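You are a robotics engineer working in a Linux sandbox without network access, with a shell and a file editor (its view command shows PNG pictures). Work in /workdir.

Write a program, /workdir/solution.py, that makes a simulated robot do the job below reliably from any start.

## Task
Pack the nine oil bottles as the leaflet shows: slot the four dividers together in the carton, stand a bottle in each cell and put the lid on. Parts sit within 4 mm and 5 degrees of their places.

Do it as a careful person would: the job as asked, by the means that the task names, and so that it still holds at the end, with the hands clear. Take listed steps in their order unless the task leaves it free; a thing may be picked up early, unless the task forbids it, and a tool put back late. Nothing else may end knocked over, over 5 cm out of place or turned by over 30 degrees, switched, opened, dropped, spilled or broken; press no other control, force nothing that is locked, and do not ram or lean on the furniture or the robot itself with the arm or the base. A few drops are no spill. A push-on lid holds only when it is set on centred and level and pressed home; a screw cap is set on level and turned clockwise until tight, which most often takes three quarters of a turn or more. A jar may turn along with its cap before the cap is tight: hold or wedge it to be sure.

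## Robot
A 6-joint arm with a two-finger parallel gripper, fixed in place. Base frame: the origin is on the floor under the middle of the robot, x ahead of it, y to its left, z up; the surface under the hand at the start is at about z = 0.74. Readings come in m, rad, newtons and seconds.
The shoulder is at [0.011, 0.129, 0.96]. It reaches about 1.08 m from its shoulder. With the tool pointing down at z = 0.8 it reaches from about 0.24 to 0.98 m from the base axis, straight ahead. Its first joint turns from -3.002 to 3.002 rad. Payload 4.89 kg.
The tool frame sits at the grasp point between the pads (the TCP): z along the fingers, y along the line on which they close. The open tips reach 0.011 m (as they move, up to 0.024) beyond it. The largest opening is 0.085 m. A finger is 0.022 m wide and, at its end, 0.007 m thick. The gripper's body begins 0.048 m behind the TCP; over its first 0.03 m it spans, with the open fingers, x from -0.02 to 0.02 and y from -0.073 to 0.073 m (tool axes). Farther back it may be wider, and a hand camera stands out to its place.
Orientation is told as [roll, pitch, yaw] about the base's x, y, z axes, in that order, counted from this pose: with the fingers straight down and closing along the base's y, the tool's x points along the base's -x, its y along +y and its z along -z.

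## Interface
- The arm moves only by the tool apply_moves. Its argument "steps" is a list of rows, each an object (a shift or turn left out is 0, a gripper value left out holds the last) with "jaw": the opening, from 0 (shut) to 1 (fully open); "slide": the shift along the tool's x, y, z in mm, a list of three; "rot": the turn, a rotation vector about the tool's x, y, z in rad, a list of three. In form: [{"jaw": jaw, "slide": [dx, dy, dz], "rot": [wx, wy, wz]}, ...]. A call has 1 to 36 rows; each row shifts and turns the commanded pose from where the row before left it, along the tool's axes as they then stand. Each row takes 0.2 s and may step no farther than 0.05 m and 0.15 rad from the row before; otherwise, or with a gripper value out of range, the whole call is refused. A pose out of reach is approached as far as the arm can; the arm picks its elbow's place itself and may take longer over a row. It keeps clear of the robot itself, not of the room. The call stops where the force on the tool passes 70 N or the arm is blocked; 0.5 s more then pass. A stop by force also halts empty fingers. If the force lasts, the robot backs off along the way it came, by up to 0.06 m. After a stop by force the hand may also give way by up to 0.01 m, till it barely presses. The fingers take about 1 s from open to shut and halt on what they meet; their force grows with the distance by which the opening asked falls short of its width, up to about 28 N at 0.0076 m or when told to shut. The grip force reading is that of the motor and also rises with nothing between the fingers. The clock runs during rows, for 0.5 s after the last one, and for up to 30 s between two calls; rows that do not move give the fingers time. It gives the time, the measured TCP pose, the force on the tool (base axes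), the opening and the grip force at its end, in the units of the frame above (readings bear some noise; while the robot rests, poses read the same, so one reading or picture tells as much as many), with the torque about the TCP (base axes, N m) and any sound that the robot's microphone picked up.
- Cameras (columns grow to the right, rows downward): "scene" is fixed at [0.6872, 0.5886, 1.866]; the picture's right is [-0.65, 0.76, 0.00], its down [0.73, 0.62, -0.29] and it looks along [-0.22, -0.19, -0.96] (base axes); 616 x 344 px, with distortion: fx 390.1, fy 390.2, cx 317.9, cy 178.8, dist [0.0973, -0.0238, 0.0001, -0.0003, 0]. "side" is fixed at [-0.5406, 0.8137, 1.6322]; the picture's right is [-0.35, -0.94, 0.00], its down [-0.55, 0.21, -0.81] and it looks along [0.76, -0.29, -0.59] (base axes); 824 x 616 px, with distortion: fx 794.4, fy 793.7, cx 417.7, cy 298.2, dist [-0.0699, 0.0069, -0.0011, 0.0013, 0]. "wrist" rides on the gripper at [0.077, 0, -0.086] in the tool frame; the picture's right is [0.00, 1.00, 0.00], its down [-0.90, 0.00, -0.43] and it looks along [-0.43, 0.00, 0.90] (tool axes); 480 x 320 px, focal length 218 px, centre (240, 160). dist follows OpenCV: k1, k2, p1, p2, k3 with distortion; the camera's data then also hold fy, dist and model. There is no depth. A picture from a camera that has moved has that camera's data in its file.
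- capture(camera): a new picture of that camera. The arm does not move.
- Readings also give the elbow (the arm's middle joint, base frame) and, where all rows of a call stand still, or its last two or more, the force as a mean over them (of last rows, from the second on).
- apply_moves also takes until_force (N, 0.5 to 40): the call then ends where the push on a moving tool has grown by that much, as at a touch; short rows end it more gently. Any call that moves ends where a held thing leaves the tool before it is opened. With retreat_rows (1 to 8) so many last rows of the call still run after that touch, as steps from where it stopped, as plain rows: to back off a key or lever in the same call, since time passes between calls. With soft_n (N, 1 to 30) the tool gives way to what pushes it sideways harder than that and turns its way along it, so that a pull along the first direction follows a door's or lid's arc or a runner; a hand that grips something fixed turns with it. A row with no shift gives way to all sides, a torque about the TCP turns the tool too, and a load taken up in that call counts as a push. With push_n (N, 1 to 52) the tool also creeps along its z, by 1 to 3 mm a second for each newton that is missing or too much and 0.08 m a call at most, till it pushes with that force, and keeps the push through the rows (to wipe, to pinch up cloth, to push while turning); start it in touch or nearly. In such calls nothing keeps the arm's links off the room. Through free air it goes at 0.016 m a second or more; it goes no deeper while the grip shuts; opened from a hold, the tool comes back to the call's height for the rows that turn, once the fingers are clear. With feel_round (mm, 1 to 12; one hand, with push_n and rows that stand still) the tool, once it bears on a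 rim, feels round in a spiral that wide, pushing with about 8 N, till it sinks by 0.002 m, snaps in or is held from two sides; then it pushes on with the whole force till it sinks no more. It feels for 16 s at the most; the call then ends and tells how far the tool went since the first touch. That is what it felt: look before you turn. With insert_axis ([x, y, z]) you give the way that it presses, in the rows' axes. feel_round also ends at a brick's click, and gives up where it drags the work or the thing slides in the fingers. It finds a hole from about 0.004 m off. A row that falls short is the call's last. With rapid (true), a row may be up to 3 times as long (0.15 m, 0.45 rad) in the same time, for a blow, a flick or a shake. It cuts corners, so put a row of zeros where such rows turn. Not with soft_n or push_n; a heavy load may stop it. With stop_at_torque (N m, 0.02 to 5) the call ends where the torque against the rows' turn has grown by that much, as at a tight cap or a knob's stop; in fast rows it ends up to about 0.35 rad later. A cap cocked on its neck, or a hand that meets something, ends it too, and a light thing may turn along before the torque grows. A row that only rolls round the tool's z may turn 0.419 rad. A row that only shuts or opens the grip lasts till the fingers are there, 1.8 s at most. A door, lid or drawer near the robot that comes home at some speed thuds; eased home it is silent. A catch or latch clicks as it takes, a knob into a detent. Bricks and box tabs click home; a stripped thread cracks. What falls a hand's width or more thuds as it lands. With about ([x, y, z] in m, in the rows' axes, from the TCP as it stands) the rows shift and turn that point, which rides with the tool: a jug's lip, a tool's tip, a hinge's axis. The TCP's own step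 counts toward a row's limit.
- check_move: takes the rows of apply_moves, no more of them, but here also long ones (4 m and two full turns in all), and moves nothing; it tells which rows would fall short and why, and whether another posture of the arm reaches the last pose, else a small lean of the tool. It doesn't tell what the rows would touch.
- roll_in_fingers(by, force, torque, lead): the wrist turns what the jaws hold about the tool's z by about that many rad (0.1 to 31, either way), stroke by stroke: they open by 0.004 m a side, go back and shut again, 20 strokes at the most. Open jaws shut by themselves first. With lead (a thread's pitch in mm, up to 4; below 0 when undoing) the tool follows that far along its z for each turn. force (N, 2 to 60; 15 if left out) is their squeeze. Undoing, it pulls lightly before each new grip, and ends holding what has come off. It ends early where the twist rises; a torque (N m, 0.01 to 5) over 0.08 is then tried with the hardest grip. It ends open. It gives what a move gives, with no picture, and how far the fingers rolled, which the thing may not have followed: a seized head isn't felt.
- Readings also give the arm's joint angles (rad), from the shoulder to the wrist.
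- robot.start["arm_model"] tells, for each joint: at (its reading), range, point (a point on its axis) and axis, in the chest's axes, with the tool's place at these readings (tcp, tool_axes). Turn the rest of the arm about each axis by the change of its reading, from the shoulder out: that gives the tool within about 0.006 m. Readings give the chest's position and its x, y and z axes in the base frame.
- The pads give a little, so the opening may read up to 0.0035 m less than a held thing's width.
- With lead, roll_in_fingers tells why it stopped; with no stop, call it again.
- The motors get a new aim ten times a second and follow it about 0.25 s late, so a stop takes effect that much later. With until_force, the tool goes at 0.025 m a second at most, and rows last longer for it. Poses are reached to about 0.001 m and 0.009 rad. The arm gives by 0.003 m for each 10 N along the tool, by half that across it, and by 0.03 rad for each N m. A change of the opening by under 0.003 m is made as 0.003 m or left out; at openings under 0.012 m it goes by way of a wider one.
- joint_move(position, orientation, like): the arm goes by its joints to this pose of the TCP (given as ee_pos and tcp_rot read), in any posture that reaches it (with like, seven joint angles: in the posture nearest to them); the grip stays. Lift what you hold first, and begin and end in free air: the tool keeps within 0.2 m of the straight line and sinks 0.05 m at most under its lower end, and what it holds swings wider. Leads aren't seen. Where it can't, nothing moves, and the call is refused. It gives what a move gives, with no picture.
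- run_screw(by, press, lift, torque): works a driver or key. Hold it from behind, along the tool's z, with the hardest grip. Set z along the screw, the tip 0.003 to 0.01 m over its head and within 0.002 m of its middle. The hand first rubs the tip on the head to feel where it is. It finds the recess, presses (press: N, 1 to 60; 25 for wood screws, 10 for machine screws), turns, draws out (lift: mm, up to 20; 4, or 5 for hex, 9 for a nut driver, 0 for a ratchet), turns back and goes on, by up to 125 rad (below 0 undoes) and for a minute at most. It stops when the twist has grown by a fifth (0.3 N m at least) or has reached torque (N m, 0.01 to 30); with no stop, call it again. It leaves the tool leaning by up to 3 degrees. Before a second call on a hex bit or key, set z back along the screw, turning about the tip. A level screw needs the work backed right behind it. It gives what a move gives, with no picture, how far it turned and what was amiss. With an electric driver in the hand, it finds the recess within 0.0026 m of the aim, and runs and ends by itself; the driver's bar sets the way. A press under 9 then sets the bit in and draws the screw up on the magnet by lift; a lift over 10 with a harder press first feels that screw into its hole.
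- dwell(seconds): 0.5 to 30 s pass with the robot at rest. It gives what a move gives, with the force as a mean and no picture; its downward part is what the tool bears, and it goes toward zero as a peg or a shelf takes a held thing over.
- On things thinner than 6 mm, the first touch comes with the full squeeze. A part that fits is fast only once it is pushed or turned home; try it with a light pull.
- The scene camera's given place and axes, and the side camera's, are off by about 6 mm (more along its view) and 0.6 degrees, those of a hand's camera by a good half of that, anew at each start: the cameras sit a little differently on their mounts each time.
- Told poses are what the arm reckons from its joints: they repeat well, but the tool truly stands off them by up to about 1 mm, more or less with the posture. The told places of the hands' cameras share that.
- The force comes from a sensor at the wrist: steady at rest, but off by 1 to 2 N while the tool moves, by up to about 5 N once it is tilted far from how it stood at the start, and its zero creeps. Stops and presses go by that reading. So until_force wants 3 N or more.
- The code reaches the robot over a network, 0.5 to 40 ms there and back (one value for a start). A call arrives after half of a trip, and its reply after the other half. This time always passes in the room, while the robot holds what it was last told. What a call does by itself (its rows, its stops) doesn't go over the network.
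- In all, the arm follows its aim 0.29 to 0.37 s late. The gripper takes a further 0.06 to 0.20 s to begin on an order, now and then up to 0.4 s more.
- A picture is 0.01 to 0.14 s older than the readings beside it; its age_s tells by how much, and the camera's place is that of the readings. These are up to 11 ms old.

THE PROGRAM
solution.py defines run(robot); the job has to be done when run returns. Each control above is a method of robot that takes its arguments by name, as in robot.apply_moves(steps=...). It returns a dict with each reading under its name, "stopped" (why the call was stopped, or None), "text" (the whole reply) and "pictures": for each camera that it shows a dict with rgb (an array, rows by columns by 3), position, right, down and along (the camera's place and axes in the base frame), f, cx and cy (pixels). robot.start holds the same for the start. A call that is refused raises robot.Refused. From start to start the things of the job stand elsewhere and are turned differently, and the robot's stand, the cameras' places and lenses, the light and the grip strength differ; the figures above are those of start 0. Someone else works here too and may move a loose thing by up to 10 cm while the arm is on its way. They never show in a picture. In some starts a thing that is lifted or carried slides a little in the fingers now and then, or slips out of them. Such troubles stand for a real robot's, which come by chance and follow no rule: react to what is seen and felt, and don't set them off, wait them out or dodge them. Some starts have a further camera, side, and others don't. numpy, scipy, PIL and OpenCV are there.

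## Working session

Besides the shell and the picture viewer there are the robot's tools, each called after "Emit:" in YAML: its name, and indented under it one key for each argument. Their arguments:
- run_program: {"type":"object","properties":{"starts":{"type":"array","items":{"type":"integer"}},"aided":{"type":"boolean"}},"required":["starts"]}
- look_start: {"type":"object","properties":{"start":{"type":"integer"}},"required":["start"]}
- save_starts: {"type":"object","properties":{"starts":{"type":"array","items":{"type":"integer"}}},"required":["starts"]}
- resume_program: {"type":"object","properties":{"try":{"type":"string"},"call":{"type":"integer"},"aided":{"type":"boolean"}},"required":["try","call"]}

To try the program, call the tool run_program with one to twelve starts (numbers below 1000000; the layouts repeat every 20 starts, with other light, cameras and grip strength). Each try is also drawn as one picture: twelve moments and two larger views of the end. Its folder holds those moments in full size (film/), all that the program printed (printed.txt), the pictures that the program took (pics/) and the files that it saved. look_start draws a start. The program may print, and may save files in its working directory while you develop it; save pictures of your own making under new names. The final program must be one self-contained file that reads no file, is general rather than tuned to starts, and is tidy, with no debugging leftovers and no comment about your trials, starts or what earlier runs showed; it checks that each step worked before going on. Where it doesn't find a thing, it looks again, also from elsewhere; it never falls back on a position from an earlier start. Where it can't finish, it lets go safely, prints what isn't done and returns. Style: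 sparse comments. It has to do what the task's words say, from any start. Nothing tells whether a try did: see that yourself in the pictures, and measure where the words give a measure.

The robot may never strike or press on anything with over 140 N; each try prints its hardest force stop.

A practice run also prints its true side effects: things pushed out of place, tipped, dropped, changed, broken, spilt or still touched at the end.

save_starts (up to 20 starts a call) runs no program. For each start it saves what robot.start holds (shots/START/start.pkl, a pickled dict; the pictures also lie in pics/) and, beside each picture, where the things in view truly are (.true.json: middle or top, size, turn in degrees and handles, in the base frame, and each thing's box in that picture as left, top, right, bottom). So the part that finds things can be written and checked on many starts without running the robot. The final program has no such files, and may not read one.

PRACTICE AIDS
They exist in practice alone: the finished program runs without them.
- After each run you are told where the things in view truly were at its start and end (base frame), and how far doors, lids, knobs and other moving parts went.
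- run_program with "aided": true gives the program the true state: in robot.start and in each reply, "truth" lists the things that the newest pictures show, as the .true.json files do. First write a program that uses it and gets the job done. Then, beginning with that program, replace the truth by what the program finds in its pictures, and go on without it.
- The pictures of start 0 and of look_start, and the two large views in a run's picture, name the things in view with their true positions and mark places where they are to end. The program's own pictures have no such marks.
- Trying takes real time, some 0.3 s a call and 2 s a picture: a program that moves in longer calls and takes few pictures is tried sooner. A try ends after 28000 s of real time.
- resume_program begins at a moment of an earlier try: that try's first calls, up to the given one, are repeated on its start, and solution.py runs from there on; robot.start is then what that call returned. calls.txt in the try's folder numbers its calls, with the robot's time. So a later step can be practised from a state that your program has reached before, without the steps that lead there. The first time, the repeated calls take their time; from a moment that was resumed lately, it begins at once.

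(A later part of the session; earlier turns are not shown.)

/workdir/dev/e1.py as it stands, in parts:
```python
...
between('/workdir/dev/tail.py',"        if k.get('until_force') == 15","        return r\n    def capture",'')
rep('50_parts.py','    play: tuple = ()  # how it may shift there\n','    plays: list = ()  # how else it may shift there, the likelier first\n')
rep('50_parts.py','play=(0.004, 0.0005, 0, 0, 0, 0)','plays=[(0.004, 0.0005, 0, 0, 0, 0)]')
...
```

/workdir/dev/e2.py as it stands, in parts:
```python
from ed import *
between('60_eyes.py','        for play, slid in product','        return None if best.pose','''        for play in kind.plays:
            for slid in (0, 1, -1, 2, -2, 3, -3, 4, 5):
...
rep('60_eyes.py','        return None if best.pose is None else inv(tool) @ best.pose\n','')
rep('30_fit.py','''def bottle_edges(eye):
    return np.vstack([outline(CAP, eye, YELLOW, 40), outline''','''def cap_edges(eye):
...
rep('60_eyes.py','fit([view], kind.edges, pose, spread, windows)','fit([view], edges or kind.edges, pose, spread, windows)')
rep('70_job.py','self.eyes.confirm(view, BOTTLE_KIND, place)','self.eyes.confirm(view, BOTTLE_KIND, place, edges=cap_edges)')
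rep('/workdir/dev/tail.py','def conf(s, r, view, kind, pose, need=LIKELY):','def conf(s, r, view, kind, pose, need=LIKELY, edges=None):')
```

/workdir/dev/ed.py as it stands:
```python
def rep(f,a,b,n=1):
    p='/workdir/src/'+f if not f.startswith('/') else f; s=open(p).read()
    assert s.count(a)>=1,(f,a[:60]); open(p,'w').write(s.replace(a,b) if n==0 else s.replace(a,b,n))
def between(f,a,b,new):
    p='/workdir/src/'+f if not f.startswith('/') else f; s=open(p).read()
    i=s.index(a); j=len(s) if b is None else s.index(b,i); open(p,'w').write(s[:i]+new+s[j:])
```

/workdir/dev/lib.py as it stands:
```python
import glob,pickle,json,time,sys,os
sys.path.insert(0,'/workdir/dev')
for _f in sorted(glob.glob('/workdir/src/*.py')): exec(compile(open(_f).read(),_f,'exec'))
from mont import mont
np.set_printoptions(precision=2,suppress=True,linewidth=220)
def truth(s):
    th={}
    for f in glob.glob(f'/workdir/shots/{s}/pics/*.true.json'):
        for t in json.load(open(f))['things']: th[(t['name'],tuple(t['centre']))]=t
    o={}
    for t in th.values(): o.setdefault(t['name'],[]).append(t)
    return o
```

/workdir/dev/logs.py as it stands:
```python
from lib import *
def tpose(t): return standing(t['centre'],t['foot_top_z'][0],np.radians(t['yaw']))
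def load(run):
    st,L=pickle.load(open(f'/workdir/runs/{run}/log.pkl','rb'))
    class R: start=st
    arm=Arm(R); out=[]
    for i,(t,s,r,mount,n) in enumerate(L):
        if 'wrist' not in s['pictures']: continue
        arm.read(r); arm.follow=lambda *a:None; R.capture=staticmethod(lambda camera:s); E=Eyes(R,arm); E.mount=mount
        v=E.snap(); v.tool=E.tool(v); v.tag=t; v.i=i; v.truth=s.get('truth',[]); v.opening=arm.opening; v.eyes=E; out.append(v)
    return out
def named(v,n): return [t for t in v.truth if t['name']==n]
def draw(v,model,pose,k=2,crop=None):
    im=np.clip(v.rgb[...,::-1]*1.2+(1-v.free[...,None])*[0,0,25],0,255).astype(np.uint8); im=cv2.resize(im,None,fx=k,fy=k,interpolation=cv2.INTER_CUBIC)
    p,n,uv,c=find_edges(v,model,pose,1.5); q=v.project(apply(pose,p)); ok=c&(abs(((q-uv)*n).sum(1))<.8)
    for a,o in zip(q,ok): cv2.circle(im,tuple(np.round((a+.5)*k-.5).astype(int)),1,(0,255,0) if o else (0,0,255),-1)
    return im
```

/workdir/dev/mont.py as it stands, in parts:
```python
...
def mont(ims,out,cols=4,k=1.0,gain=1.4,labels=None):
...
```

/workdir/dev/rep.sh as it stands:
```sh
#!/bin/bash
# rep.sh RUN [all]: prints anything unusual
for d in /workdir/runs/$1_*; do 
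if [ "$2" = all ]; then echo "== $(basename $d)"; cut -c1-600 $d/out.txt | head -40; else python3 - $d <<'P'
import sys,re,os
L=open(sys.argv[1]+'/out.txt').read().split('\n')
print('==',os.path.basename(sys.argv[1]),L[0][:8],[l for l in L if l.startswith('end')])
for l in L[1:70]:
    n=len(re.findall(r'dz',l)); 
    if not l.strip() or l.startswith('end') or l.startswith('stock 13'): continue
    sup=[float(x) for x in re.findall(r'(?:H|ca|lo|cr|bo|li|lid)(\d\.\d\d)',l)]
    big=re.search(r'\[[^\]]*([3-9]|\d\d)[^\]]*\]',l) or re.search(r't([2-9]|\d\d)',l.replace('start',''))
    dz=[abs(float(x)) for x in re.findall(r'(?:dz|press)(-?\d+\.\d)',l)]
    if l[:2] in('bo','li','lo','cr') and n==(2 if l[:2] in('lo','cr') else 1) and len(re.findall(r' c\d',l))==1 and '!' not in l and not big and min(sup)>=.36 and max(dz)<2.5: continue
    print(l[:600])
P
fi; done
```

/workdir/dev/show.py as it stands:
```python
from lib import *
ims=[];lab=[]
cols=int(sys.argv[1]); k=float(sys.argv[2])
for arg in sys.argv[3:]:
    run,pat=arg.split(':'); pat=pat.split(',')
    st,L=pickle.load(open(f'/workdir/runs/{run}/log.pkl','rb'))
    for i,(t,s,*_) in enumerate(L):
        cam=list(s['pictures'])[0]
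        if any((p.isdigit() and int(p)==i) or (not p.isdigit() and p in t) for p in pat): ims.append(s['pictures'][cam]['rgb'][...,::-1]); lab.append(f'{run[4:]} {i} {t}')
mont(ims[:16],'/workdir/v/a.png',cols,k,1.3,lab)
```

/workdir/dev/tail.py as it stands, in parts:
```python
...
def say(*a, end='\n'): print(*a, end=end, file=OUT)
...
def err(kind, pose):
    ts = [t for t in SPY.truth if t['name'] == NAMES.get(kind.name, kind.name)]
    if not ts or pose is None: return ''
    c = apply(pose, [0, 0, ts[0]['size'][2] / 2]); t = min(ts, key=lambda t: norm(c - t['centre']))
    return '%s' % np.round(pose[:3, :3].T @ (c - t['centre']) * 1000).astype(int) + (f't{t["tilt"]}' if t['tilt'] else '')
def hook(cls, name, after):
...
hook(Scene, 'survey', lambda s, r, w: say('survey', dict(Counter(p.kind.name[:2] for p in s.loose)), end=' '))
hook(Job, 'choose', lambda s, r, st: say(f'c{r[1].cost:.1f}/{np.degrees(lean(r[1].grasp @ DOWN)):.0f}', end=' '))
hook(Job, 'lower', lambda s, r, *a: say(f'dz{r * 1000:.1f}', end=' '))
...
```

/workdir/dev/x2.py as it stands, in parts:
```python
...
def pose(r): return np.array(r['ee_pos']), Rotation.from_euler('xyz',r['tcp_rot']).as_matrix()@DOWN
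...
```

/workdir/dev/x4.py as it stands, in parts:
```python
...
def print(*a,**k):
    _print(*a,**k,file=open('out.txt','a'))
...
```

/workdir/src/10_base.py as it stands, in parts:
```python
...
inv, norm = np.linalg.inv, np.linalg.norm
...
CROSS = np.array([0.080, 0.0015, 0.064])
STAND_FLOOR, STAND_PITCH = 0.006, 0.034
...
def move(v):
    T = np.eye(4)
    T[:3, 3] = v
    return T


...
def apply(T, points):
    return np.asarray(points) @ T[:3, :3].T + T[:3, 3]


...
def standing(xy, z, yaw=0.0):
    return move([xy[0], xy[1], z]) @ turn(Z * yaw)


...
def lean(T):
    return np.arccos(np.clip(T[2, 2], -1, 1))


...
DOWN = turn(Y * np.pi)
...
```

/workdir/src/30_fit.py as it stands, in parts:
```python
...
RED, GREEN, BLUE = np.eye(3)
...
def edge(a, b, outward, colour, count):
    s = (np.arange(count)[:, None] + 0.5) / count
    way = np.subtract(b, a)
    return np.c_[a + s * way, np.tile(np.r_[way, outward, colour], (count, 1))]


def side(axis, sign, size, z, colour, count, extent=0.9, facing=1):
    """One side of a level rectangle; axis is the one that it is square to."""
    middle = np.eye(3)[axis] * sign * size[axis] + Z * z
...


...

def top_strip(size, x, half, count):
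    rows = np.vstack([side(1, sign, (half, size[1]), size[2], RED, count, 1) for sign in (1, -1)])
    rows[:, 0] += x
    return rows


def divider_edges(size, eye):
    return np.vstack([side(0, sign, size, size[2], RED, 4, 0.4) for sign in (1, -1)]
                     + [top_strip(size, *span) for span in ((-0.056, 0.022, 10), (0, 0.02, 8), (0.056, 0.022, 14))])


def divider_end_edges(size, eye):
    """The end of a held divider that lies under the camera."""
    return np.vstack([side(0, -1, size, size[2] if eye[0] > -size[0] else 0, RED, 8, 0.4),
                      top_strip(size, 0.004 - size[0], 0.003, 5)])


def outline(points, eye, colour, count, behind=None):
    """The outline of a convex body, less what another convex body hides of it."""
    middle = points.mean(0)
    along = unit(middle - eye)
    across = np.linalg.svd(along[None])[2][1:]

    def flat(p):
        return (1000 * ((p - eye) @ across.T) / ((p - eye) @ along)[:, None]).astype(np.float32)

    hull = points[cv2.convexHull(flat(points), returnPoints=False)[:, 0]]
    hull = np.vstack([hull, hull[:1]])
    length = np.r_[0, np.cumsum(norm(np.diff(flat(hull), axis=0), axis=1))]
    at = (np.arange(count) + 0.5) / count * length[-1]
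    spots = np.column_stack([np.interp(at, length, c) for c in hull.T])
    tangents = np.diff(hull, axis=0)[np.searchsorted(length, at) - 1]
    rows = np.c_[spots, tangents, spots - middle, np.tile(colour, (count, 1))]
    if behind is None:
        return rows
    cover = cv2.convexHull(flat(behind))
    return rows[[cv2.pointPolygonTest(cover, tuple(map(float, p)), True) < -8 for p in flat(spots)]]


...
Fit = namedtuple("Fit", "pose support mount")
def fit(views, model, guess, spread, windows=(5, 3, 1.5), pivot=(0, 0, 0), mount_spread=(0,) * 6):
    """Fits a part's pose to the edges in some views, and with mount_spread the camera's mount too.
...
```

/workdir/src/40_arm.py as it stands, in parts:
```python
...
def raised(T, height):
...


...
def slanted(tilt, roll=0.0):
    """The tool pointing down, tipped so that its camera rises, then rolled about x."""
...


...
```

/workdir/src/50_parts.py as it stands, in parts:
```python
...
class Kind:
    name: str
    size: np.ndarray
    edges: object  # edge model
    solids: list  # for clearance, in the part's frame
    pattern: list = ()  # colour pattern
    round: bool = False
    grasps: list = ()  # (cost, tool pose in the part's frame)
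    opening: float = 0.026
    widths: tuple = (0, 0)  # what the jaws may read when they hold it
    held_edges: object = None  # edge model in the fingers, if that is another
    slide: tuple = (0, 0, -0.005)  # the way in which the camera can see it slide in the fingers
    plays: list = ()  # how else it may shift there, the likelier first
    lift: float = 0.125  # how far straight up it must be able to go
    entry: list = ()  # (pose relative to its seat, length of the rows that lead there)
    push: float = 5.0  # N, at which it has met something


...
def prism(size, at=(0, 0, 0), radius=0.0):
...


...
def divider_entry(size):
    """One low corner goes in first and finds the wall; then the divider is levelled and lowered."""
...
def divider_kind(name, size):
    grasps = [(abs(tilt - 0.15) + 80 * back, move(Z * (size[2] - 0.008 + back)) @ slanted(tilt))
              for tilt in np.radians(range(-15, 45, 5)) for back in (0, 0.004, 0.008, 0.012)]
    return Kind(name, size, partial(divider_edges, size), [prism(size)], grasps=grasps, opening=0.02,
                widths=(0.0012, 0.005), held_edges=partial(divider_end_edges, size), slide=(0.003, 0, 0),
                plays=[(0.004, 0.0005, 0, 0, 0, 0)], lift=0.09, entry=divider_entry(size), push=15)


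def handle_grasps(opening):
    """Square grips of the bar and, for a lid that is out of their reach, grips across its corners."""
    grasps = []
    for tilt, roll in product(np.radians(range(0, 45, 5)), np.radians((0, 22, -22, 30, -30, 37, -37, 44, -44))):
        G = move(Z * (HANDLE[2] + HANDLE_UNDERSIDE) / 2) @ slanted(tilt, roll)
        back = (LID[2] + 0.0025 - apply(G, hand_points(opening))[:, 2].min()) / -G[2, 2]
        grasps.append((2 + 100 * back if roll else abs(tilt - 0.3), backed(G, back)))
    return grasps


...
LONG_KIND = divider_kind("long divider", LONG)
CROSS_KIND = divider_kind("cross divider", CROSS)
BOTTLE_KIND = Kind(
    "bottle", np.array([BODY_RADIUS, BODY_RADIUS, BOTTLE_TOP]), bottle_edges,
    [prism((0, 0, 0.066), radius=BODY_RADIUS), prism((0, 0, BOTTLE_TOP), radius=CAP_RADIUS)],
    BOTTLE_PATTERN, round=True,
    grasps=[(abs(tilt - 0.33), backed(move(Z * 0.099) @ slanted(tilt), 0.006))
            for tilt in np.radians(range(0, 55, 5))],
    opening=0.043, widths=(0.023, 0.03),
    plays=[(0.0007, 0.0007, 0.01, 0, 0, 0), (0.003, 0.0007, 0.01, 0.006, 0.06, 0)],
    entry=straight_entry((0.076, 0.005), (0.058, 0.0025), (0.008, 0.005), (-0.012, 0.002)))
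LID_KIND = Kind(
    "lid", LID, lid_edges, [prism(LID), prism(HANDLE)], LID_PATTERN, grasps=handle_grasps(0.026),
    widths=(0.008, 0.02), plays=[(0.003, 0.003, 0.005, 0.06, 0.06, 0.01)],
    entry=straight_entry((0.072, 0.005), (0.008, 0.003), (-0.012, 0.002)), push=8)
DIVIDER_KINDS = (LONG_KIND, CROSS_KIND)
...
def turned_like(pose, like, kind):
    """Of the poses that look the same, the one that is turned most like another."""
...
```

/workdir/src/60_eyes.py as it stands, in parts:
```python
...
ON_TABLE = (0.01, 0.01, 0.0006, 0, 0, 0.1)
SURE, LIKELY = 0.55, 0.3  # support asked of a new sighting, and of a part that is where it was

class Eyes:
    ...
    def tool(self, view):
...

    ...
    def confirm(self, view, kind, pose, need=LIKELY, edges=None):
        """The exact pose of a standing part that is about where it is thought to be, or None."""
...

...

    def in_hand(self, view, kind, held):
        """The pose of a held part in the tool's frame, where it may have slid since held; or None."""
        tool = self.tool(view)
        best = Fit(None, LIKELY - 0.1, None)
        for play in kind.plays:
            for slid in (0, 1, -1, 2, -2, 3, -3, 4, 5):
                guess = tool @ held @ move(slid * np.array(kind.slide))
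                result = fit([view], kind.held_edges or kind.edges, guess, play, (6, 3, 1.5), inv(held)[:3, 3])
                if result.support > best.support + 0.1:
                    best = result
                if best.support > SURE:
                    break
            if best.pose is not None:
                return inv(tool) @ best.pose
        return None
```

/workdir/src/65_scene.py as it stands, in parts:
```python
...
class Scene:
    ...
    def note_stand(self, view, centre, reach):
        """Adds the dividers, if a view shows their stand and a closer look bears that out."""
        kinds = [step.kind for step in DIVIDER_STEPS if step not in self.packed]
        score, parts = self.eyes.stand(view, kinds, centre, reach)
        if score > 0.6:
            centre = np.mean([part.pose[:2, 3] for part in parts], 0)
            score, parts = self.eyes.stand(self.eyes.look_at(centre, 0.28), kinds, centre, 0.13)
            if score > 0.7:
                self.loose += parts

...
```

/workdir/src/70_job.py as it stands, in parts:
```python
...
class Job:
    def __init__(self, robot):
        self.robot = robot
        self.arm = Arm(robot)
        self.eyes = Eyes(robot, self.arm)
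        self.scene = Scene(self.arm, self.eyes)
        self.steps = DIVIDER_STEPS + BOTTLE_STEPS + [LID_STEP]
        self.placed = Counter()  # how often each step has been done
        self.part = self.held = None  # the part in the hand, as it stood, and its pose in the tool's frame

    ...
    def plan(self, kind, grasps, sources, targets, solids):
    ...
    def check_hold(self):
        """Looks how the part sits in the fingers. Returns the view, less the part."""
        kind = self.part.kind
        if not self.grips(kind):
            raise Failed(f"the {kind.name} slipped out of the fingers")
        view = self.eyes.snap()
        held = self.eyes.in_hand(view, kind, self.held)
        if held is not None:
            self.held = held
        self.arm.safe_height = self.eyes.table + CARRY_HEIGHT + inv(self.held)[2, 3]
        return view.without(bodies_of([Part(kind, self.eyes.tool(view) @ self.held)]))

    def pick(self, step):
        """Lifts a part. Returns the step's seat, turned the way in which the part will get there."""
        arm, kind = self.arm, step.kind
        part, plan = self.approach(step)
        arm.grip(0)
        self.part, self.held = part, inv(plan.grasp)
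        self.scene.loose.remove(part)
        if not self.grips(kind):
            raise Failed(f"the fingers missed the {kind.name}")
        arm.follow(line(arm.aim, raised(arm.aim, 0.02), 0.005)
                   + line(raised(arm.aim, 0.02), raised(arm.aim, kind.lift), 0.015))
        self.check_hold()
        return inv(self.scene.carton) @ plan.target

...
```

```bash
cd /workdir; dev/rep.sh 015
```

```text
== 015_start54 cal0.90  ['end 855.0 cpu 37']
lo0@10/33 c0.1/5 lo1.00[0 1 1] lo0.00! c0.2/10 lo1.00[0 1 1] lo0.78[0 1 1] H1.00[2 0 7]t1 H1.00[1 0 7]t1 ca0.72[0 0 0] dz4.8 H0.83[-1  0  1] ca0.66[0 0 1] dz0.1 press-0.3 
lo1@17/80 c0.1/5 lo0.95[0 1 1] lo0.00! c0.3/10 lo1.00[0 1 2] lo0.77[0 1 2] H1.00d[8 0 0][8 1 1] H0.62d[3 0 0][11 -1  2] ca0.79[ 0 -1  0] dz0.9 H0.62d[13  0  0][24  0  3]t1 ca0.79[0 0 0] dz36.7 H0.72d[19  0  0][45 -1  1]t25 ca0.36[9 0 1] dz-1.6 H0.00! ca0.50[-5  0  0] dz40.7 H0.00! ca0.76[ 1 -1  0] dz-10.8 H0.67d[-5  0  0][39 -1 -1]t30 ca0.65[ 1 -1  0] dz-10.8 H0.00! ca0.79[1 0 0] dz-4.1 H0.00! ca0.19! H0.50d[-10   1   0][29  0  4] ca0.66[1 1 0] dz39.7 H0.62d[9 0 0][38 -1  4]t26 ca0.80[ 1 -1  0] H0.00! ca0.63[ 1 -1  0] dz2.1 H0.25! ca0.09! H1.00[37  0  0] ca0.74[0 1 1] dz37.0 H0.38d[17  0  0][5
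  FAILED the divider missed the carton's wall pic 41 call 231
dz-7.4 
stock 1 
lo1@42/243 stand0.75 stand0.93 survey {'bo': 9, 'li': 1, 'lo': 1, 'cr': 2} c0.1/5 lo0.53[31  1  1]t3 lo0.00! c0.1/5 lo0.00! stand0.75 stand0.94 survey {'bo': 9, 'li': 1, 'lo': 1, 'cr': 2} c0.1/5 lo0.40[38  0  1]t3 lo0.00! c0.1/5 lo0.42[38  0  1]t3 lo0.00! H0.83d[16  0  0][56  0  0]t3 H0.94[56  0  0]t3 ca0.95[ 1 -1  0] dz2.6 H0.72[55  0 -1]t1 ca0.88[0 0 0] dz20.8 H0.00! ca0.87[0 0 0] H0.00! ca0.93[ 0 -1  0] dz19.5 H0.00! ca0.89[0 0 1] dz2.5 press11.7 
  FAILED the long divider does not sit right pic 59 call 334
stock 1 
lo1@60/338 c0.0/10   <call 339 STOP None [0.6005, 0.4762, 0.9487] 0.02 ['heard: thud'] >
lo0.17! stand0.45 stand0.69 stand0.75 survey {'bo': 9, 'li': 1, 'lo': 1, 'cr': 2} c0.1/5 lo0.10! stand0.69 stand0.76 survey {'bo': 9, 'li': 1, 'lo': 1, 'cr': 2} c0.1/5 lo0.00! stand0.80 stand0.75 survey {'bo': 9, 'li': 1, 'lo': 1, 'cr': 2} c0.1/5 lo0.07! stand0.76 stand0.76 survey {'bo': 9, 'li': 1, 'lo': 1, 'cr': 2} c0.1/5 lo0.07! 
  FAILED the long divider could not be approached pic 74 call 382
stock 1 
lo1@75/385 stand0.78 stand0.76 survey {'bo': 9, 'li': 1, 'lo': 1, 'cr': 2} c0.1/5 lo0.24! stand0.68 stand0.73 survey {'bo': 9, 'li': 1, 'lo': 1, 'cr': 2} c0.1/5 lo0.00! stand0.77 stand0.74 survey {'bo': 9, 'li': 1, 'lo': 1, 'cr': 2} c0.1/5 lo0.05! stand0.68 stand0.74 survey {'bo': 9, 'li': 1, 'lo': 1, 'cr': 2} c0.1/5 lo0.00! stand0.78 stand0.76 survey {'bo': 9, 'li': 1, 'lo': 1, 'cr': 2} c0.1/5 lo0.00! 
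  FAILED the long divider could not be approached pic 90 call 430
stock 1 
lo1@91/433 stand0.78 stand0.77 survey {'bo': 9, 'li': 1, 'lo': 1, 'cr': 2} c0.1/5 lo0.10! stand0.79 stand0.74 survey {'bo': 9, 'li': 1, 'lo': 1, 'cr': 2} c0.1/5 lo0.00! stand0.78 stand0.74 survey {'bo': 9, 'li': 1, 'lo': 1, 'cr': 2} c0.1/5 lo0.22! stand0.67 stand0.76 survey {'bo': 9, 'li': 1, 'lo': 1, 'cr': 2} c0.1/5 lo0.10! stand0.67 stand0.76 survey {'bo': 9, 'li': 1, 'lo': 1, 'cr': 2} c0.1/5 lo0.00! 
  FAILED the long divider could not be approached pic 106 call 478
== 015_start55 cal0.93  ['end 791.6 cpu 14']
== 015_start56 cal0.94  ['end 824.1 cpu 15']
stock 12 
== 015_start57 cal0.91  ['end 886.9 cpu 13']
== 015_start58 cal0.90  ['end 737.9 cpu 14']
bo8@50/287 c0.2/20 bo1.00[-1  0  0] bo0.80[-1  0  0] H0.75d[1 0 3][-2  0  1] H0.77[0 0 1] ca1.00[ 1 -1  1] dz-0.1 ca0.99[ 0 -1  1] bo1.00[ 1 -1  1] 
li13@76/415 c0.5/25 li0.94[-1  0  1] li0.00! c0.5/25 li0.00! survey {'li': 1} c0.5/25 li0.94[-1  0  1] li0.88[-1  0  1] H0.45[-1  0  0] H0.35[ 0 -1  0] dz-0.7 lid0.89 True 
== 015_start59 cal0.91  ['end 851.5 cpu 12']
bo8@51/302 c0.2/15 bo0.95[ 1  1 -1] bo0.80[ 2  0 -1] H0.94d[-1  0  3][1 0 2] H0.81[1 0 0]t1 ca0.91[0 0 0] dz-0.1 ca0.96[ 0  0 -1] bo0.93[-1  1  0] 
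stock 12 
li13@83/458 c3.5/30 li0.87[-1  2  1] li0.00! c3.5/30 li0.00! survey {'li': 1} c3.6/33 li0.86[0 1 0] li0.68[ 0  1 -1] H0.55[ 0  0 -1] H0.42[ 0  0 -1]t1 dz0.3 lid0.88 True 
== 015_start60 cal0.92  ['end 712.4 cpu 11']
lo0@11/36 c0.1/5 lo0.90[0 0 1] lo0.89[0 0 1] H1.00[0 0 0] H1.00[1 0 8] ca0.86[ 0 -1  0] dz6.2 H1.00[-1  0  0] ca0.84[0 0 0] dz-0.1 press-0.9 
cr2@21/115 c0.1/5 cr1.00[ 0 -1  1] cr0.94[ 0 -1  1] H1.00[ 0  0 -1] H1.00[0 0 0] ca0.97[0 0 0] dz-0.4 H1.00[1 1 7] ca0.87[0 0 0] dz7.0 press-1.2 
bo11@66/367 c0.0/20 bo1.00[1 0 0] bo0.92[2 0 0] H0.82[1 0 0] H0.91[ 1  0 -1] ca0.95[0 1 0] dz5.5 ca0.90[0 1 0] bo1.00[0 0 0] 
== 015_start61 cal0.85  ['end 849.7 cpu 14']
bo4@32/194 c0.0/20 bo0.93[ 1  0 -1] bo0.71[ 1  0 -1] H0.76[ 2  1 -3] H0.73[ 1  0 -1] ca0.92[ 0 -1  0] dz-0.5 ca0.98[ 0 -1 -1] bo0.95[-1 -1  0] 
bo7@47/273 c0.0/20 bo0.98[1 1 0] bo0.68[ 0  1 -1] H0.82d[ -1   0 -14][1 0 0]t1 H0.84[1 0 0]t1 ca0.96[ 0 -1  0] dz0.3 ca0.99[ 0 -1 -1] bo0.90[0 0 0] 
bo9@57/325 c0.2/20 bo0.98[ 0  1 -1] bo0.76[ 1  1 -1] H0.65d[ 1  0 -3][ 1  0 -2] H0.76d[ 1  0 -5][ 1  0 -4] ca0.90[ 0 -1  0] dz-3.1 ca0.88[ 0 -1  0] bo0.91[0 0 0] 
bo12@72/404 c0.2/20 bo0.96[ 0  0 -1] bo0.77[ 0  0 -2] H0.53[ 2  1 -2] H0.81[ 1  0 -4] ca0.85[ 0 -1  0] dz-3.1 ca0.83[0 0 0] bo1.00[-1  0  0] 
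li13@78/435 c3.3/22 li0.87[1 0 0] li0.69[1 0 0] H0.31[ 0  0 -1] H0.52[ 0  0 -1]t1 dz-0.2 lid0.96 True 
== 015_start62 cal0.87  ['end 880.7 cpu 14']
li13@75/426 c0.7/35 li0.92[0 0 0] li0.84[ 0  0 -1] H0.29! H0.31[ 0 -1 -1] dz-0.9 lid0.67 True 
== 015_start63 cal0.85  ['end 858.9 cpu 13']
bo6@42/260 c0.2/20 bo1.00[0 0 0] bo0.81[ 0  0 -1] H0.88d[ 1  0 -5][ 0  0 -2] H0.64[ 1  0 -2] ca0.70[ 0 -1  1] dz-2.2 ca0.90[ 0 -1  0] bo0.90[0 0 0] 
bo9@57/337 c0.2/20 bo1.00[ 0 -1  0] bo0.88[ 0  0 -1] H0.76[ 1  0 -3] H0.74[ 0  0 -1] ca0.88[0 0 0] dz-1.1 ca0.85[ 0 -1  0] bo1.00[ 0 -1  0] 
== 015_start64 cal0.87  ['end 866.9 cpu 13']
bo7@45/265 c0.0/20 bo1.00[ 0 -1  0] bo0.91[ 0  0 -1] H0.76[ 0  0 -3] H0.75[ 1 -1 -2] ca1.00[1 0 0] dz-1.8 ca1.00[1 0 0] bo1.00[0 1 0] 
li13@76/428 c3.9/44 li0.74[-1  0  0] li0.74[0 0 0] H0.16! H0.52[ 0  0 -1]t1 dz-0.8 lid0.89 True 
== 015_start66 cal0.81  ['end 882.6 cpu 14']
lo0@10/33 c0.1/5 lo0.54[0 1 1] lo0.32[ 0 -1  1] H0.72[0 0 0] H1.00[-1 -1  0] ca0.89[1 0 1] dz-0.9 H1.00[-1  0  1] ca0.98[0 0 1] dz-0.2 press-0.5 
cr3@25/148 c0.0/10 cr0.51[0 1 1] cr0.35[0 1 1] H0.72[0 0 2] H0.83[ 0 -1  1] ca0.97[1 1 1] dz0.4 H0.83[0 0 1] ca0.82[1 0 1] dz0.1 press-0.6 
bo4@30/188 c0.0/20 bo1.00[0 1 0] bo0.74[0 1 0] H0.69[ 0  0 -1] H0.69d[-1  0  3][0 1 2] ca0.80[ 0 -1  0] dz1.9 ca0.94[ 0 -1  0] bo1.00[ 0 -1  1] 
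bo7@45/267 c0.0/20 bo1.00[0 1 0] bo0.77[0 1 0] H0.55[0 0 0] H0.74d[ 0  0 -3][0 0 0] ca1.00[ 0 -1  0] dz-0.6 ca0.99[0 0 0] bo1.00[0 0 1] 
bo8@50/293 c0.2/20 bo1.00[0 1 0] bo0.90[0 1 0]   <call 303 STOP stopped in row 10: the held thing left the tool; the commanded pose is now the measured one [0.4781, 0.4748, 0.927] 0.0 [] >
  FAILED the bottle slipped out of the fingers pic 52 call 303
stock 8 
bo9@58/335 c0.2/20 bo1.00[0 1 0] bo0.95[0 1 0] H0.35d[-1  0 19][ 0  1 18] H0.60d[  0   0 -18][0 0 0] ca0.98[0 0 0] dz-0.9 ca0.99[0 0 0] bo1.00[-1  0  1] 
```

```bash
cd /workdir/dev; python show.py 3 1 015_start54:10,11,17,18,20,21,22,23,24
```

```text
(no output)
```

View /workdir/v/a.png

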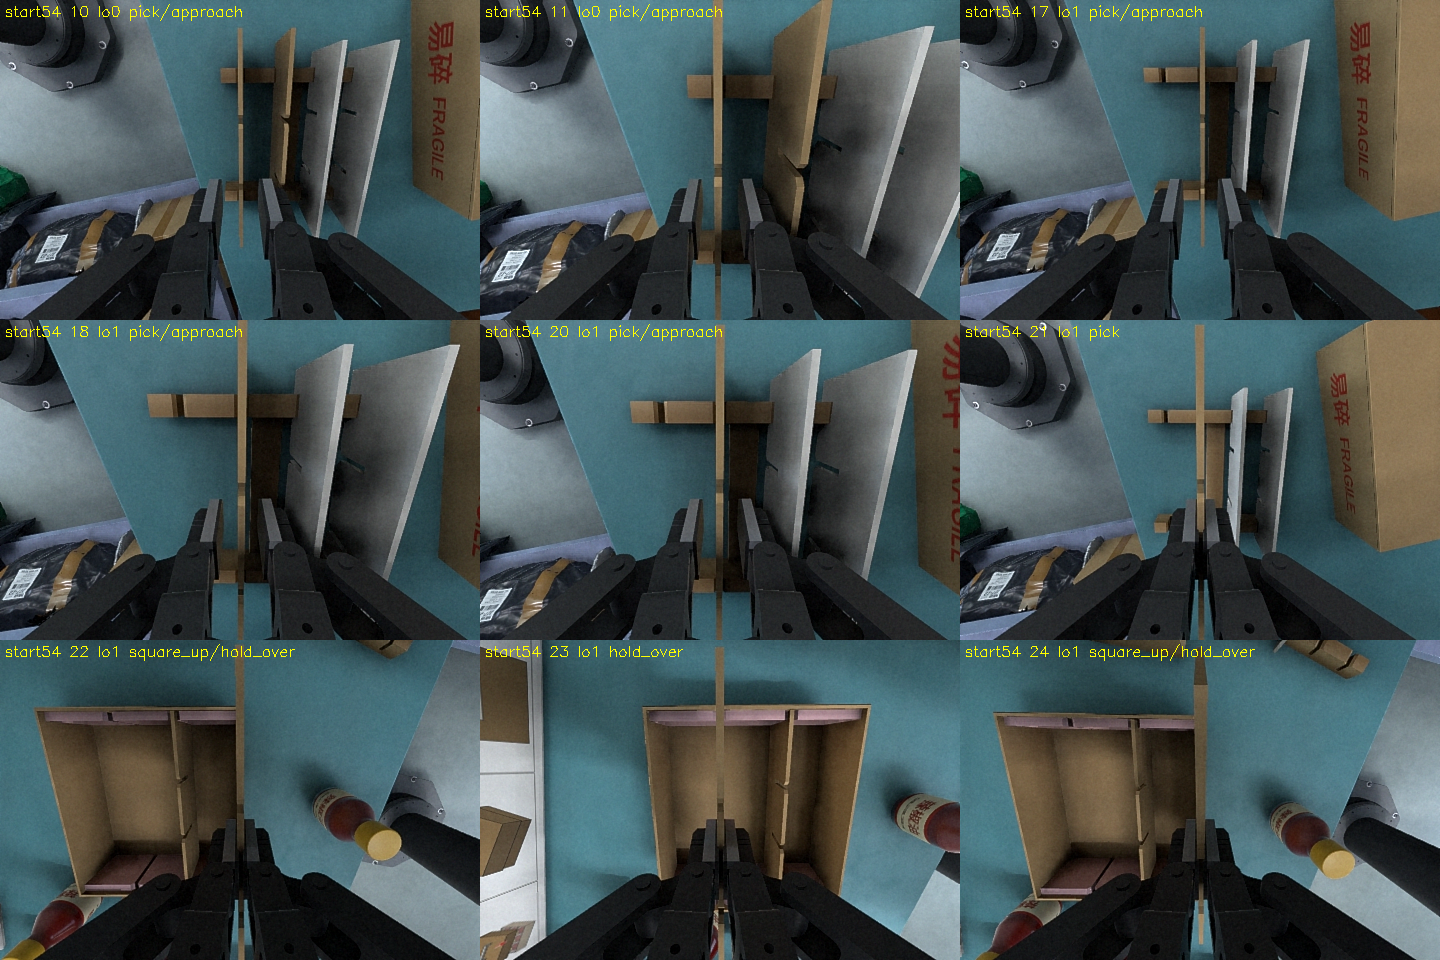

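```bash
cd /workdir/dev; cat > t16.py <<'E'
from logs import *
NM={'lo':'long divider','cr':'cross divider','bo':'oil bottle','li':'carton lid'}
for d in sorted(sum([glob.glob('/workdir/runs/'+a+'_*') for a in sys.argv[1:]],[])):
    run=os.path.basename(d); vs=load(run); prev=None; out=[]
    for v in vs:
        k=v.tag[:2]
        if k not in NM: continue
        ts=named(v,NM[k]); held=v.tag.endswith(('pick','hold_over')); 
        if not ts or not(held or v.tag.endswith('approach')): prev=None; continue
        t=min(ts,key=lambda t:norm(t['centre']-v.tool[:3,3])); rel=apply(inv(v.tool),t['centre'])
        if held and prev is not None:
            dd=(v.tool[:3,:3]@(rel-prev))*1000
            if norm(dd)>3.5: out.append('%s@%d%s%s t%s'%(v.tag.split()[0],v.i,v.tag[-4:],np.round(dd).astype(int),t['tilt']))
        prev=rel
    if out: print(run,'; '.join(out[:6]))
E
python t16.py 012 013 014 015
```

```text
014_start49 cr2@23over[ -1   0 -13] t1; bo7@52pick[ 0  1 -7] t0
015_start54 lo0@14pick[ 1  1 -6] t1; lo1@37over[-1  2  3] t28; lo1@38over[ 2 -2  2] t1; lo1@56over[-3  2 21] t33
015_start60 lo0@14over[ 0  1 -7] t0; cr2@25over[-1  0 -6] t0
015_start61 bo7@49pick[  1   0 -14] t1
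```

```bash
cd /workdir/dev; cat > t17.py <<'E'
from logs import *
ims=[]
NM={'bo':('oil bottle',BOTTLE_KIND),'li':('carton lid',LID_KIND)}
S={}
for d in sorted(sum([glob.glob('/workdir/runs/'+a+'_*') for a in sys.argv[1:]],[])):
    run=os.path.basename(d); vs=load(run)
    for v in vs:
        k=v.tag[:2]
        if k not in NM or not v.tag.endswith(('pick','hold_over')): continue
        K=NM[k][1]; t=min(named(v,NM[k][0]),key=lambda t:norm(t['centre']-v.tool[:3,3]))
        P=standing(t['centre'],t['centre'][2]-t['size'][2]/2,np.radians(t['yaw']))
        if K.round: P=turned_like(P,v.tool@DOWN,K)
        piv=apply(inv(P),v.tool[:3,3])
        f=fit([v],K.edges,P,(.002,.002,.01,0,0,0) if K.round else K.plays[0],(6,3,1.5),piv)
        S.setdefault(k,[]).append(f.support)
        if f.support<.36 or (run.endswith('66') and v.i==60): ims.append((f.support,draw(v,K.edges,f.pose,2),f'{run} {v.i} {f.support:.2f}'))
for k,s in S.items(): print(k,np.percentile(s,[0,5,25,50]))
ims.sort(key=lambda a:a[0]); ims=ims[:6]
mont([a[1] for a in ims],'/workdir/v/a.png',3,.66,1.,[a[2] for a in ims])
E
python t17.py 014 015
```

```text
bo [0.4  0.56 0.74 0.81]
li [0.16 0.31 0.37 0.45]
```

View /workdir/v/a.png

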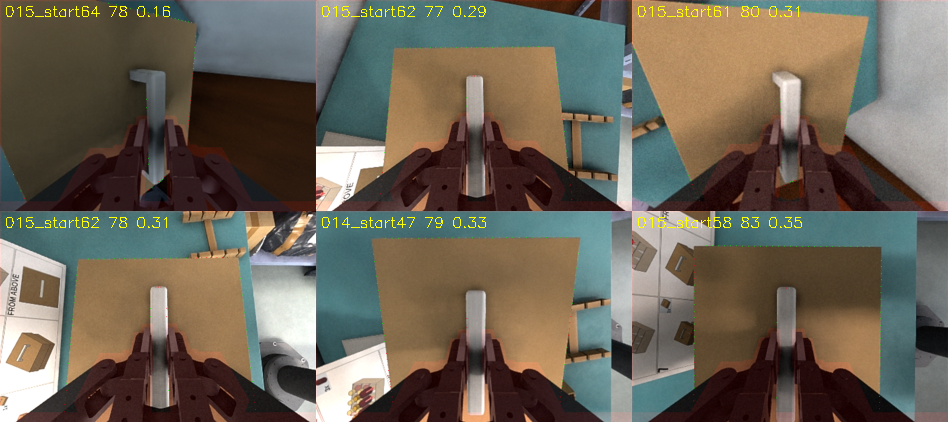

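```bash
cd /workdir/dev; cat > t18.py <<'E'
from logs import *
NM={'bo':('oil bottle',BOTTLE_KIND),'li':('carton lid',LID_KIND)}
S={}; F={}
for d in sorted(sum([glob.glob('/workdir/runs/'+a+'_*') for a in sys.argv[1:]],[])):
    run=os.path.basename(d); vs=load(run)
    for j,v in enumerate(vs):
        k=v.tag[:2]
        if k not in NM: continue
        K=NM[k][1]
        if not named(v,NM[k][0]): continue
        t=min(named(v,NM[k][0]),key=lambda t:norm(t['centre']-v.tool[:3,3]))
        P=standing(t['centre'],t['centre'][2]-t['size'][2]/2,np.radians(t['yaw']))
        if K.round: P=turned_like(P,v.tool@DOWN,K)
        if v.tag.endswith('approach'):
            if norm(t['centre']-v.tool[:3,3])<.08:
                c=vs[j-1].eyes.confirm(vs[j-1],K,P); held=inv(v.tool)@(c if c is not None else P)
                # centred by the fingers
                g=inv(held); g[:3,3]-= g[:3,1]*(g[:3,1]@(g[:3,3]-[0,0,.094])) if not K.round else g[:3,1]*(g[:3,1]@g[:3,3])
                if K.round: held=inv(g)
            continue
        if not v.tag.endswith(('pick','hold_over')): continue
        piv=inv(held)[:3,3]
        for nm,play in (('none',None),('stiff',(.0007,.0007,.01,0,0,0)),('mid',(.002,.002,.01,.01,.01,0 if K.round else .01)),('loose',K.plays[-1])):
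            if play is None: best=Fit(v.tool@held,1,None)
            else:
                fs=[fit([v],K.edges,raised(v.tool@held,-.005*s),play,(6,3,1.5),piv) for s in range(6)]
                best=fs[0]
                for f in fs[1:]:
                    if f.support>best.support+.1: best=f
                F.setdefault((k,nm),[]).append(max([f.support for f in fs if abs(f.pose[2,3]-P[2,3])>.006]+[0]))
            e=best.pose[:3,:3].T@(apply(best.pose,[0,0,t['size'][2]/2])-t['centre'])*1000
            S.setdefault((k,nm),[]).append([best.support,norm(e[:2]),abs(e[2]),np.degrees(lean(best.pose))])
for k,s in S.items(): s=np.array(s); print(k,len(s),'sup',np.percentile(s[:,0],[0,5,50]),'xy',np.percentile(s[:,1],[50,95,100]),'z',np.percentile(s[:,2],[50,95,100]),'lean',s[:,3].max().round(1),'false',np.percentile(F.get(k,[0]),[50,95,100]))
E
python t18.py 014 015
```

```text
('bo', 'none') 350 sup [1. 1. 1.] xy [0.63 1.34 1.87] z [ 0.28  0.99 14.11] lean 2.1 false [0. 0. 0.]
('bo', 'stiff') 350 sup [0.4  0.58 0.8 ] xy [0.68 1.33 1.91] z [0.66 1.95 3.71] lean 2.1 false [0.01 0.12 0.43]
('bo', 'mid') 350 sup [0.43 0.6  0.85] xy [0.79 1.62 2.61] z [0.73 1.89 4.39] lean 1.8 false [0.11 0.19 0.37]
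('bo', 'loose') 350 sup [0.39 0.52 0.83] xy [1.04 1.97 3.07] z [0.86 2.52 3.27] lean 3.6 false [0.01 0.11 0.35]
('li', 'none') 38 sup [1. 1. 1.] xy [0.6  2.15 2.67] z [0.5  1.14 1.38] lean 1.2 false [0. 0. 0.]
('li', 'stiff') 38 sup [0.45 0.72 0.81] xy [0.5  1.06 1.44] z [0.9  1.6  1.95] lean 1.2 false [0.   0.16 0.3 ]
('li', 'mid') 38 sup [0.51 0.74 0.84] xy [0.55 1.29 1.43] z [0.86 1.38 1.74] lean 0.9 false [0.   0.34 0.51]
('li', 'loose') 38 sup [0.15 0.31 0.49] xy [0.59 1.33 1.7 ] z [0.84 1.36 1.46] lean 1.7 false [0.   0.05 0.11]
```

```bash
cd /workdir/dev; cat > e3.py <<'E'
from ed import *
between('30_fit.py','def top_strip','def outline','''def divider_edges(size, eye):
    rows = [side(0, sign, size, size[2], RED, 4, 0.4) for sign in (1, -1)]
    for sign, (x, half, count) in product((1, -1), ((-0.056, 0.022, 10), (0, 0.02, 8), (0.056, 0.022, 14))):
        middle = np.array([x, sign * size[1], size[2]])
        rows.append(edge(middle - X * half, middle + X * half, sign * Y, RED, count))
    return np.vstack(rows)


''')
between('50_parts.py','    held_edges: object','    lift: float','')
between('50_parts.py','    grasps = [(abs(tilt - 0.15)','def handle_grasps','''    along = CROSS[0] - size[0]  # keeps one end in the camera's view
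    grasps = [(abs(tilt - 0.15) + 80 * back, move([along, 0, size[2] - 0.008 + back]) @ slanted(tilt))
              for tilt in np.radians(range(-15, 45, 5)) for back in (0, 0.004, 0.008, 0.012)]
    return Kind(name, size, partial(divider_edges, size), [prism(size)], grasps=grasps, opening=0.02,
                widths=(0.0012, 0.005), lift=0.09, entry=divider_entry(size), push=15)


''')
rep('50_parts.py','\n    plays=[(0.0007, 0.0007, 0.01, 0, 0, 0), (0.003, 0.0007, 0.01, 0.006, 0.06, 0)],','')
rep('50_parts.py','widths=(0.008, 0.02), plays=[(0.003, 0.003, 0.005, 0.06, 0.06, 0.01)],\n    entry','widths=(0.008, 0.02),\n    entry')
between('60_eyes.py','    def in_hand',None,'''    def in_hand(self, view, kind, gripped):
        """The pose of a held part in the tool's frame, where it may have slid or tipped; or None."""
        tool = self.tool(view)
        guesses = [tool @ gripped @ move(-Z * slid) for slid in np.arange(0, 0.03, 0.005)]
        tipping = (0.003, 0.003, 0.01, 0.06, 0.06, 0 if kind.round else 0.01)
        for spread, need in ((SLIDING, 0.45), (tipping, LIKELY)):
            best = max((fit([view], kind.edges, guess, spread, (6, 3, 1.5), inv(gripped)[:3, 3]) for guess in guesses),
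                       key=lambda result: result.support - 20 * abs(result.pose[2, 3] - guesses[0][2, 3]) ** 1 * 0.25)
            if best.support >= need:
                return inv(tool) @ best.pose
        return None
''')
rep('60_eyes.py',"result.support - 20 * abs(result.pose[2, 3] - guesses[0][2, 3]) ** 1 * 0.25)","result.support - 8 * abs(result.pose[2, 3] - guesses[0][2, 3]))")
rep('60_eyes.py','SURE, LIKELY =','SLIDING = (0.0007, 0.0007, 0.01, 0, 0, 0)\nSURE, LIKELY =')
rep('70_job.py','''        held = self.eyes.in_hand(view, kind, self.held)
''','''        held = None if kind in DIVIDER_KINDS else self.eyes.in_hand(view, kind, self.gripped)
''')
rep('70_job.py','self.part, self.held = part, inv(plan.grasp)','self.part, self.gripped, self.held = part, inv(plan.grasp), inv(plan.grasp)')
rep('70_job.py',"""        self.part = self.held = None  # the part in the hand, as it stood, and its pose in the tool's frame""","""        self.part = None  # the part in the hand, as it stood
        self.gripped = self.held = None  # its pose in the tool's frame, at first and now""")
rep('65_scene.py','if score > 0.7:','if score > 0.86:')
rep('/workdir/dev/tail.py',"hook(Job, 'choose'","hook(Job, 'check_hold', lambda s, r: s.part.kind in DIVIDER_KINDS and say('H' + err(s.part.kind, s.arm.pose @ s.held), end=' '))\nhook(Job, 'choose'")
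E
python e3.py; cd ..; dev/build.sh dev; cd dev; python t9.py 2>&1 | tail -22 | cut -c1-250
```

```text
1372 solution.py
0 awk0>0 0mm 0deg 0.0s 0.1/5 0.1/5 0.1/5 0.0/10 0.0/20 0.0/20 0.2/20 0.0/20 0.0/20 0.3/20 0.0/20 0.0/20 0.3/20 0.4/15  2.9s
1 awk0>0 0mm -0deg 0.0s 0.2/5 0.1/5 0.1/5 0.0/10 0.0/20 0.2/20 0.2/20 0.0/20 0.3/15 0.2/20 0.0/20 0.2/15 0.2/20 3.3/22  4.7s
2 awk0>0 0mm 0deg 0.0s 0.2/5 0.1/5 0.2/5 0.0/10 0.0/20 0.2/20 0.2/20 0.3/35 0.2/20 0.2/20 0.0/20 0.3/20 0.2/20 0.7/35  5.5s
3 awk1>0 7mm 7deg 0.3s 0.2/5 0.6/20 0.1/5 0.0/10 0.0/20 0.2/20 0.2/20 0.0/20 0.3/20 0.2/20 0.4/40 0.3/15 0.2/20 0.5/25  4.1s
4 awk0>0 0mm 0deg 0.0s 0.1/5 0.2/5 0.1/5 0.0/10 0.0/20 0.2/20 0.2/20 0.0/20 0.2/20 0.2/15 0.0/20 0.2/20 0.2/15 3.9/44  4.0s
5 awk0>0 0mm -0deg 0.0s 0.1/5 0.1/5 0.1/5 0.0/10 0.0/20 0.2/20 0.0/20 0.2/20 0.1/20 0.0/20 0.1/20 0.1/20 0.1/20 0.4/20  2.0s
6 awk0>0 0mm 0deg 0.0s 0.1/5 0.1/5 0.1/5 0.0/10 0.0/20 0.2/20 0.2/20 0.0/20 0.2/20 0.2/20 0.0/20 0.2/20 0.2/20 3.6/37  4.4s
7 awk0>0 0mm -0deg 0.0s 0.1/5 0.1/5 0.1/5 0.0/10 0.0/20 0.2/20 0.2/20 0.0/20 0.2/20 0.2/15 0.0/20 0.2/20 0.2/15 0.4/15  3.9s
8 awk0>0 0mm 0deg 0.0s 0.2/5 0.1/5 0.2/5 0.0/10 0.0/20 0.2/15 0.2/20 0.0/20 0.2/20 0.3/15 0.0/20 0.2/20 0.2/15 0.5/25  3.8s
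9 awk0>0 0mm 0deg 0.0s 0.1/5 0.1/5 0.2/5 0.0/10 0.0/20 0.1/20 0.2/20 0.0/20 0.1/20 0.1/15 0.0/20 0.1/20 0.1/15 0.7/35  1.3s
10 awk0>0 0mm -0deg 0.0s 0.1/5 0.1/5 0.2/5 0.0/10 0.0/20 0.2/20 0.0/20 0.2/20 0.3/15 0.0/20 0.2/20 0.3/20 0.2/15 3.6/33  3.6s
11 awk0>0 0mm -0deg 0.0s 0.1/5 0.1/5 0.1/5 0.0/10 0.0/20 0.2/20 0.2/15 0.0/20 0.2/20 0.2/15 0.0/20 0.2/20 0.2/15 0.4/15  2.7s
12 awk1>0 0mm 7deg 0.1s 0.1/5 0.1/5 0.1/5 0.5/20 0.0/20 0.2/20 0.2/20 0.0/20 0.2/20 0.2/20 0.0/20 0.2/20 0.2/20 0.4/15  3.9s
13 awk0>0 0mm -0deg 0.0s 0.1/5 0.2/5 0.1/5 0.0/10 0.0/20 0.0/20 0.2/20 0.0/20 0.0/20 0.3/15 0.0/20 0.0/20 0.3/15 3.3/22  2.7s
14 awk0>0 0mm -0deg 0.0s 0.1/5 0.2/5 0.1/5 0.0/10 0.0/20 0.2/15 0.2/20 0.0/20 0.2/15 0.3/20 0.0/20 0.2/20 0.3/15 0.7/35  4.8s
15 awk0>0 0mm 0deg 0.0s 0.1/5 0.2/5 0.1/5 0.0/10 0.0/20 0.2/20 0.2/20 0.0/20 0.2/20 0.2/20 0.0/20 0.2/20 0.2/20 3.6/33  5.9s
16 awk0>0 0mm 0deg 0.0s 0.1/5 0.2/5 0.1/5 0.0/10 0.0/20 0.2/20 0.2/20 0.0/20 0.2/20 0.3/15 0.0/20 0.2/20 0.3/15 0.4/15  5.2s
17 awk0>0 0mm 0deg 0.0s 0.1/5 0.1/5 0.1/5 0.0/10 0.0/20 0.2/15 0.2/20 0.0/20 0.2/15 0.2/20 0.0/20 0.2/20 0.3/15 3.5/30  5.0s
18 awk0>0 0mm 0deg 0.0s 0.1/5 0.1/5 0.1/5 0.0/10 0.0/20 0.2/20 0.2/20 0.0/20 0.2/20 0.3/20 0.0/20 0.2/20 0.3/20 0.5/25  4.8s
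19 awk1>0 7mm -0deg 0.1s 0.7/20 0.1/5 0.3/0 0.0/10 0.0/20 0.3/25 0.2/20 0.0/20 0.2/15 0.2/20 0.0/20 0.1/15 0.2/20 3.5/30  2.3s
```

```bash
cd /workdir/dev; cat > t19.py <<'E'
from logs import *
ims=[]
NM={'lo':('long divider',LONG_KIND),'cr':('cross divider',CROSS_KIND)}
S={}
for d in sorted(sum([glob.glob('/workdir/runs/'+a+'_*') for a in sys.argv[1:]],[])):
    run=os.path.basename(d); vs=load(run)
    if run.endswith('54'): continue
    for v in vs:
        k=v.tag[:2]
        if k not in NM or not v.tag.endswith('approach'): continue
        K=NM[k][1]; t=min(named(v,NM[k][0]),key=lambda t:norm(t['centre']-(v.tool@[0,0,.0,1])[:3]*[1,1,1]) if 0 else norm((np.subtract(t['centre'],v.tool[:3,3]))@v.tool[:3,1]))
        P=standing(t['centre'],v.eyes.table+STAND_FLOOR,np.radians(t['yaw']))
        near=norm(t['centre']-v.tool[:3,3])<.06
        f=max([fit([v],K.edges,P,ON_TABLE,w) for w in ((3,1.5),(9,5,3,1.5))],key=lambda f:f.support)
        S.setdefault(near,[]).append(f.support)
        if not near: ims.append((f.support,draw(v,K.edges,f.pose,4)[:1100,760:1160],f'{run[9:]} {v.i} {f.support:.2f}'))
for k,s in S.items(): print(k,np.percentile(s,[0,5,25,50]))
ims.sort(key=lambda a:a[0]); ims=[a for a in ims[:5]]
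cv2.imwrite('/workdir/v/a.png',cv2.resize(np.hstack([a[1] for a in ims]),None,fx=.75,fy=.75,interpolation=cv2.INTER_AREA)); print([a[2] for a in ims])
E
python t19.py 014 015
```

```text
False [0.51 0.61 0.82 1.  ]
True [0.35 0.44 0.59 0.74]
['66 25 0.51', '66 10 0.54', '66 15 0.54', '39 16 0.59', '20 11 0.62']
```

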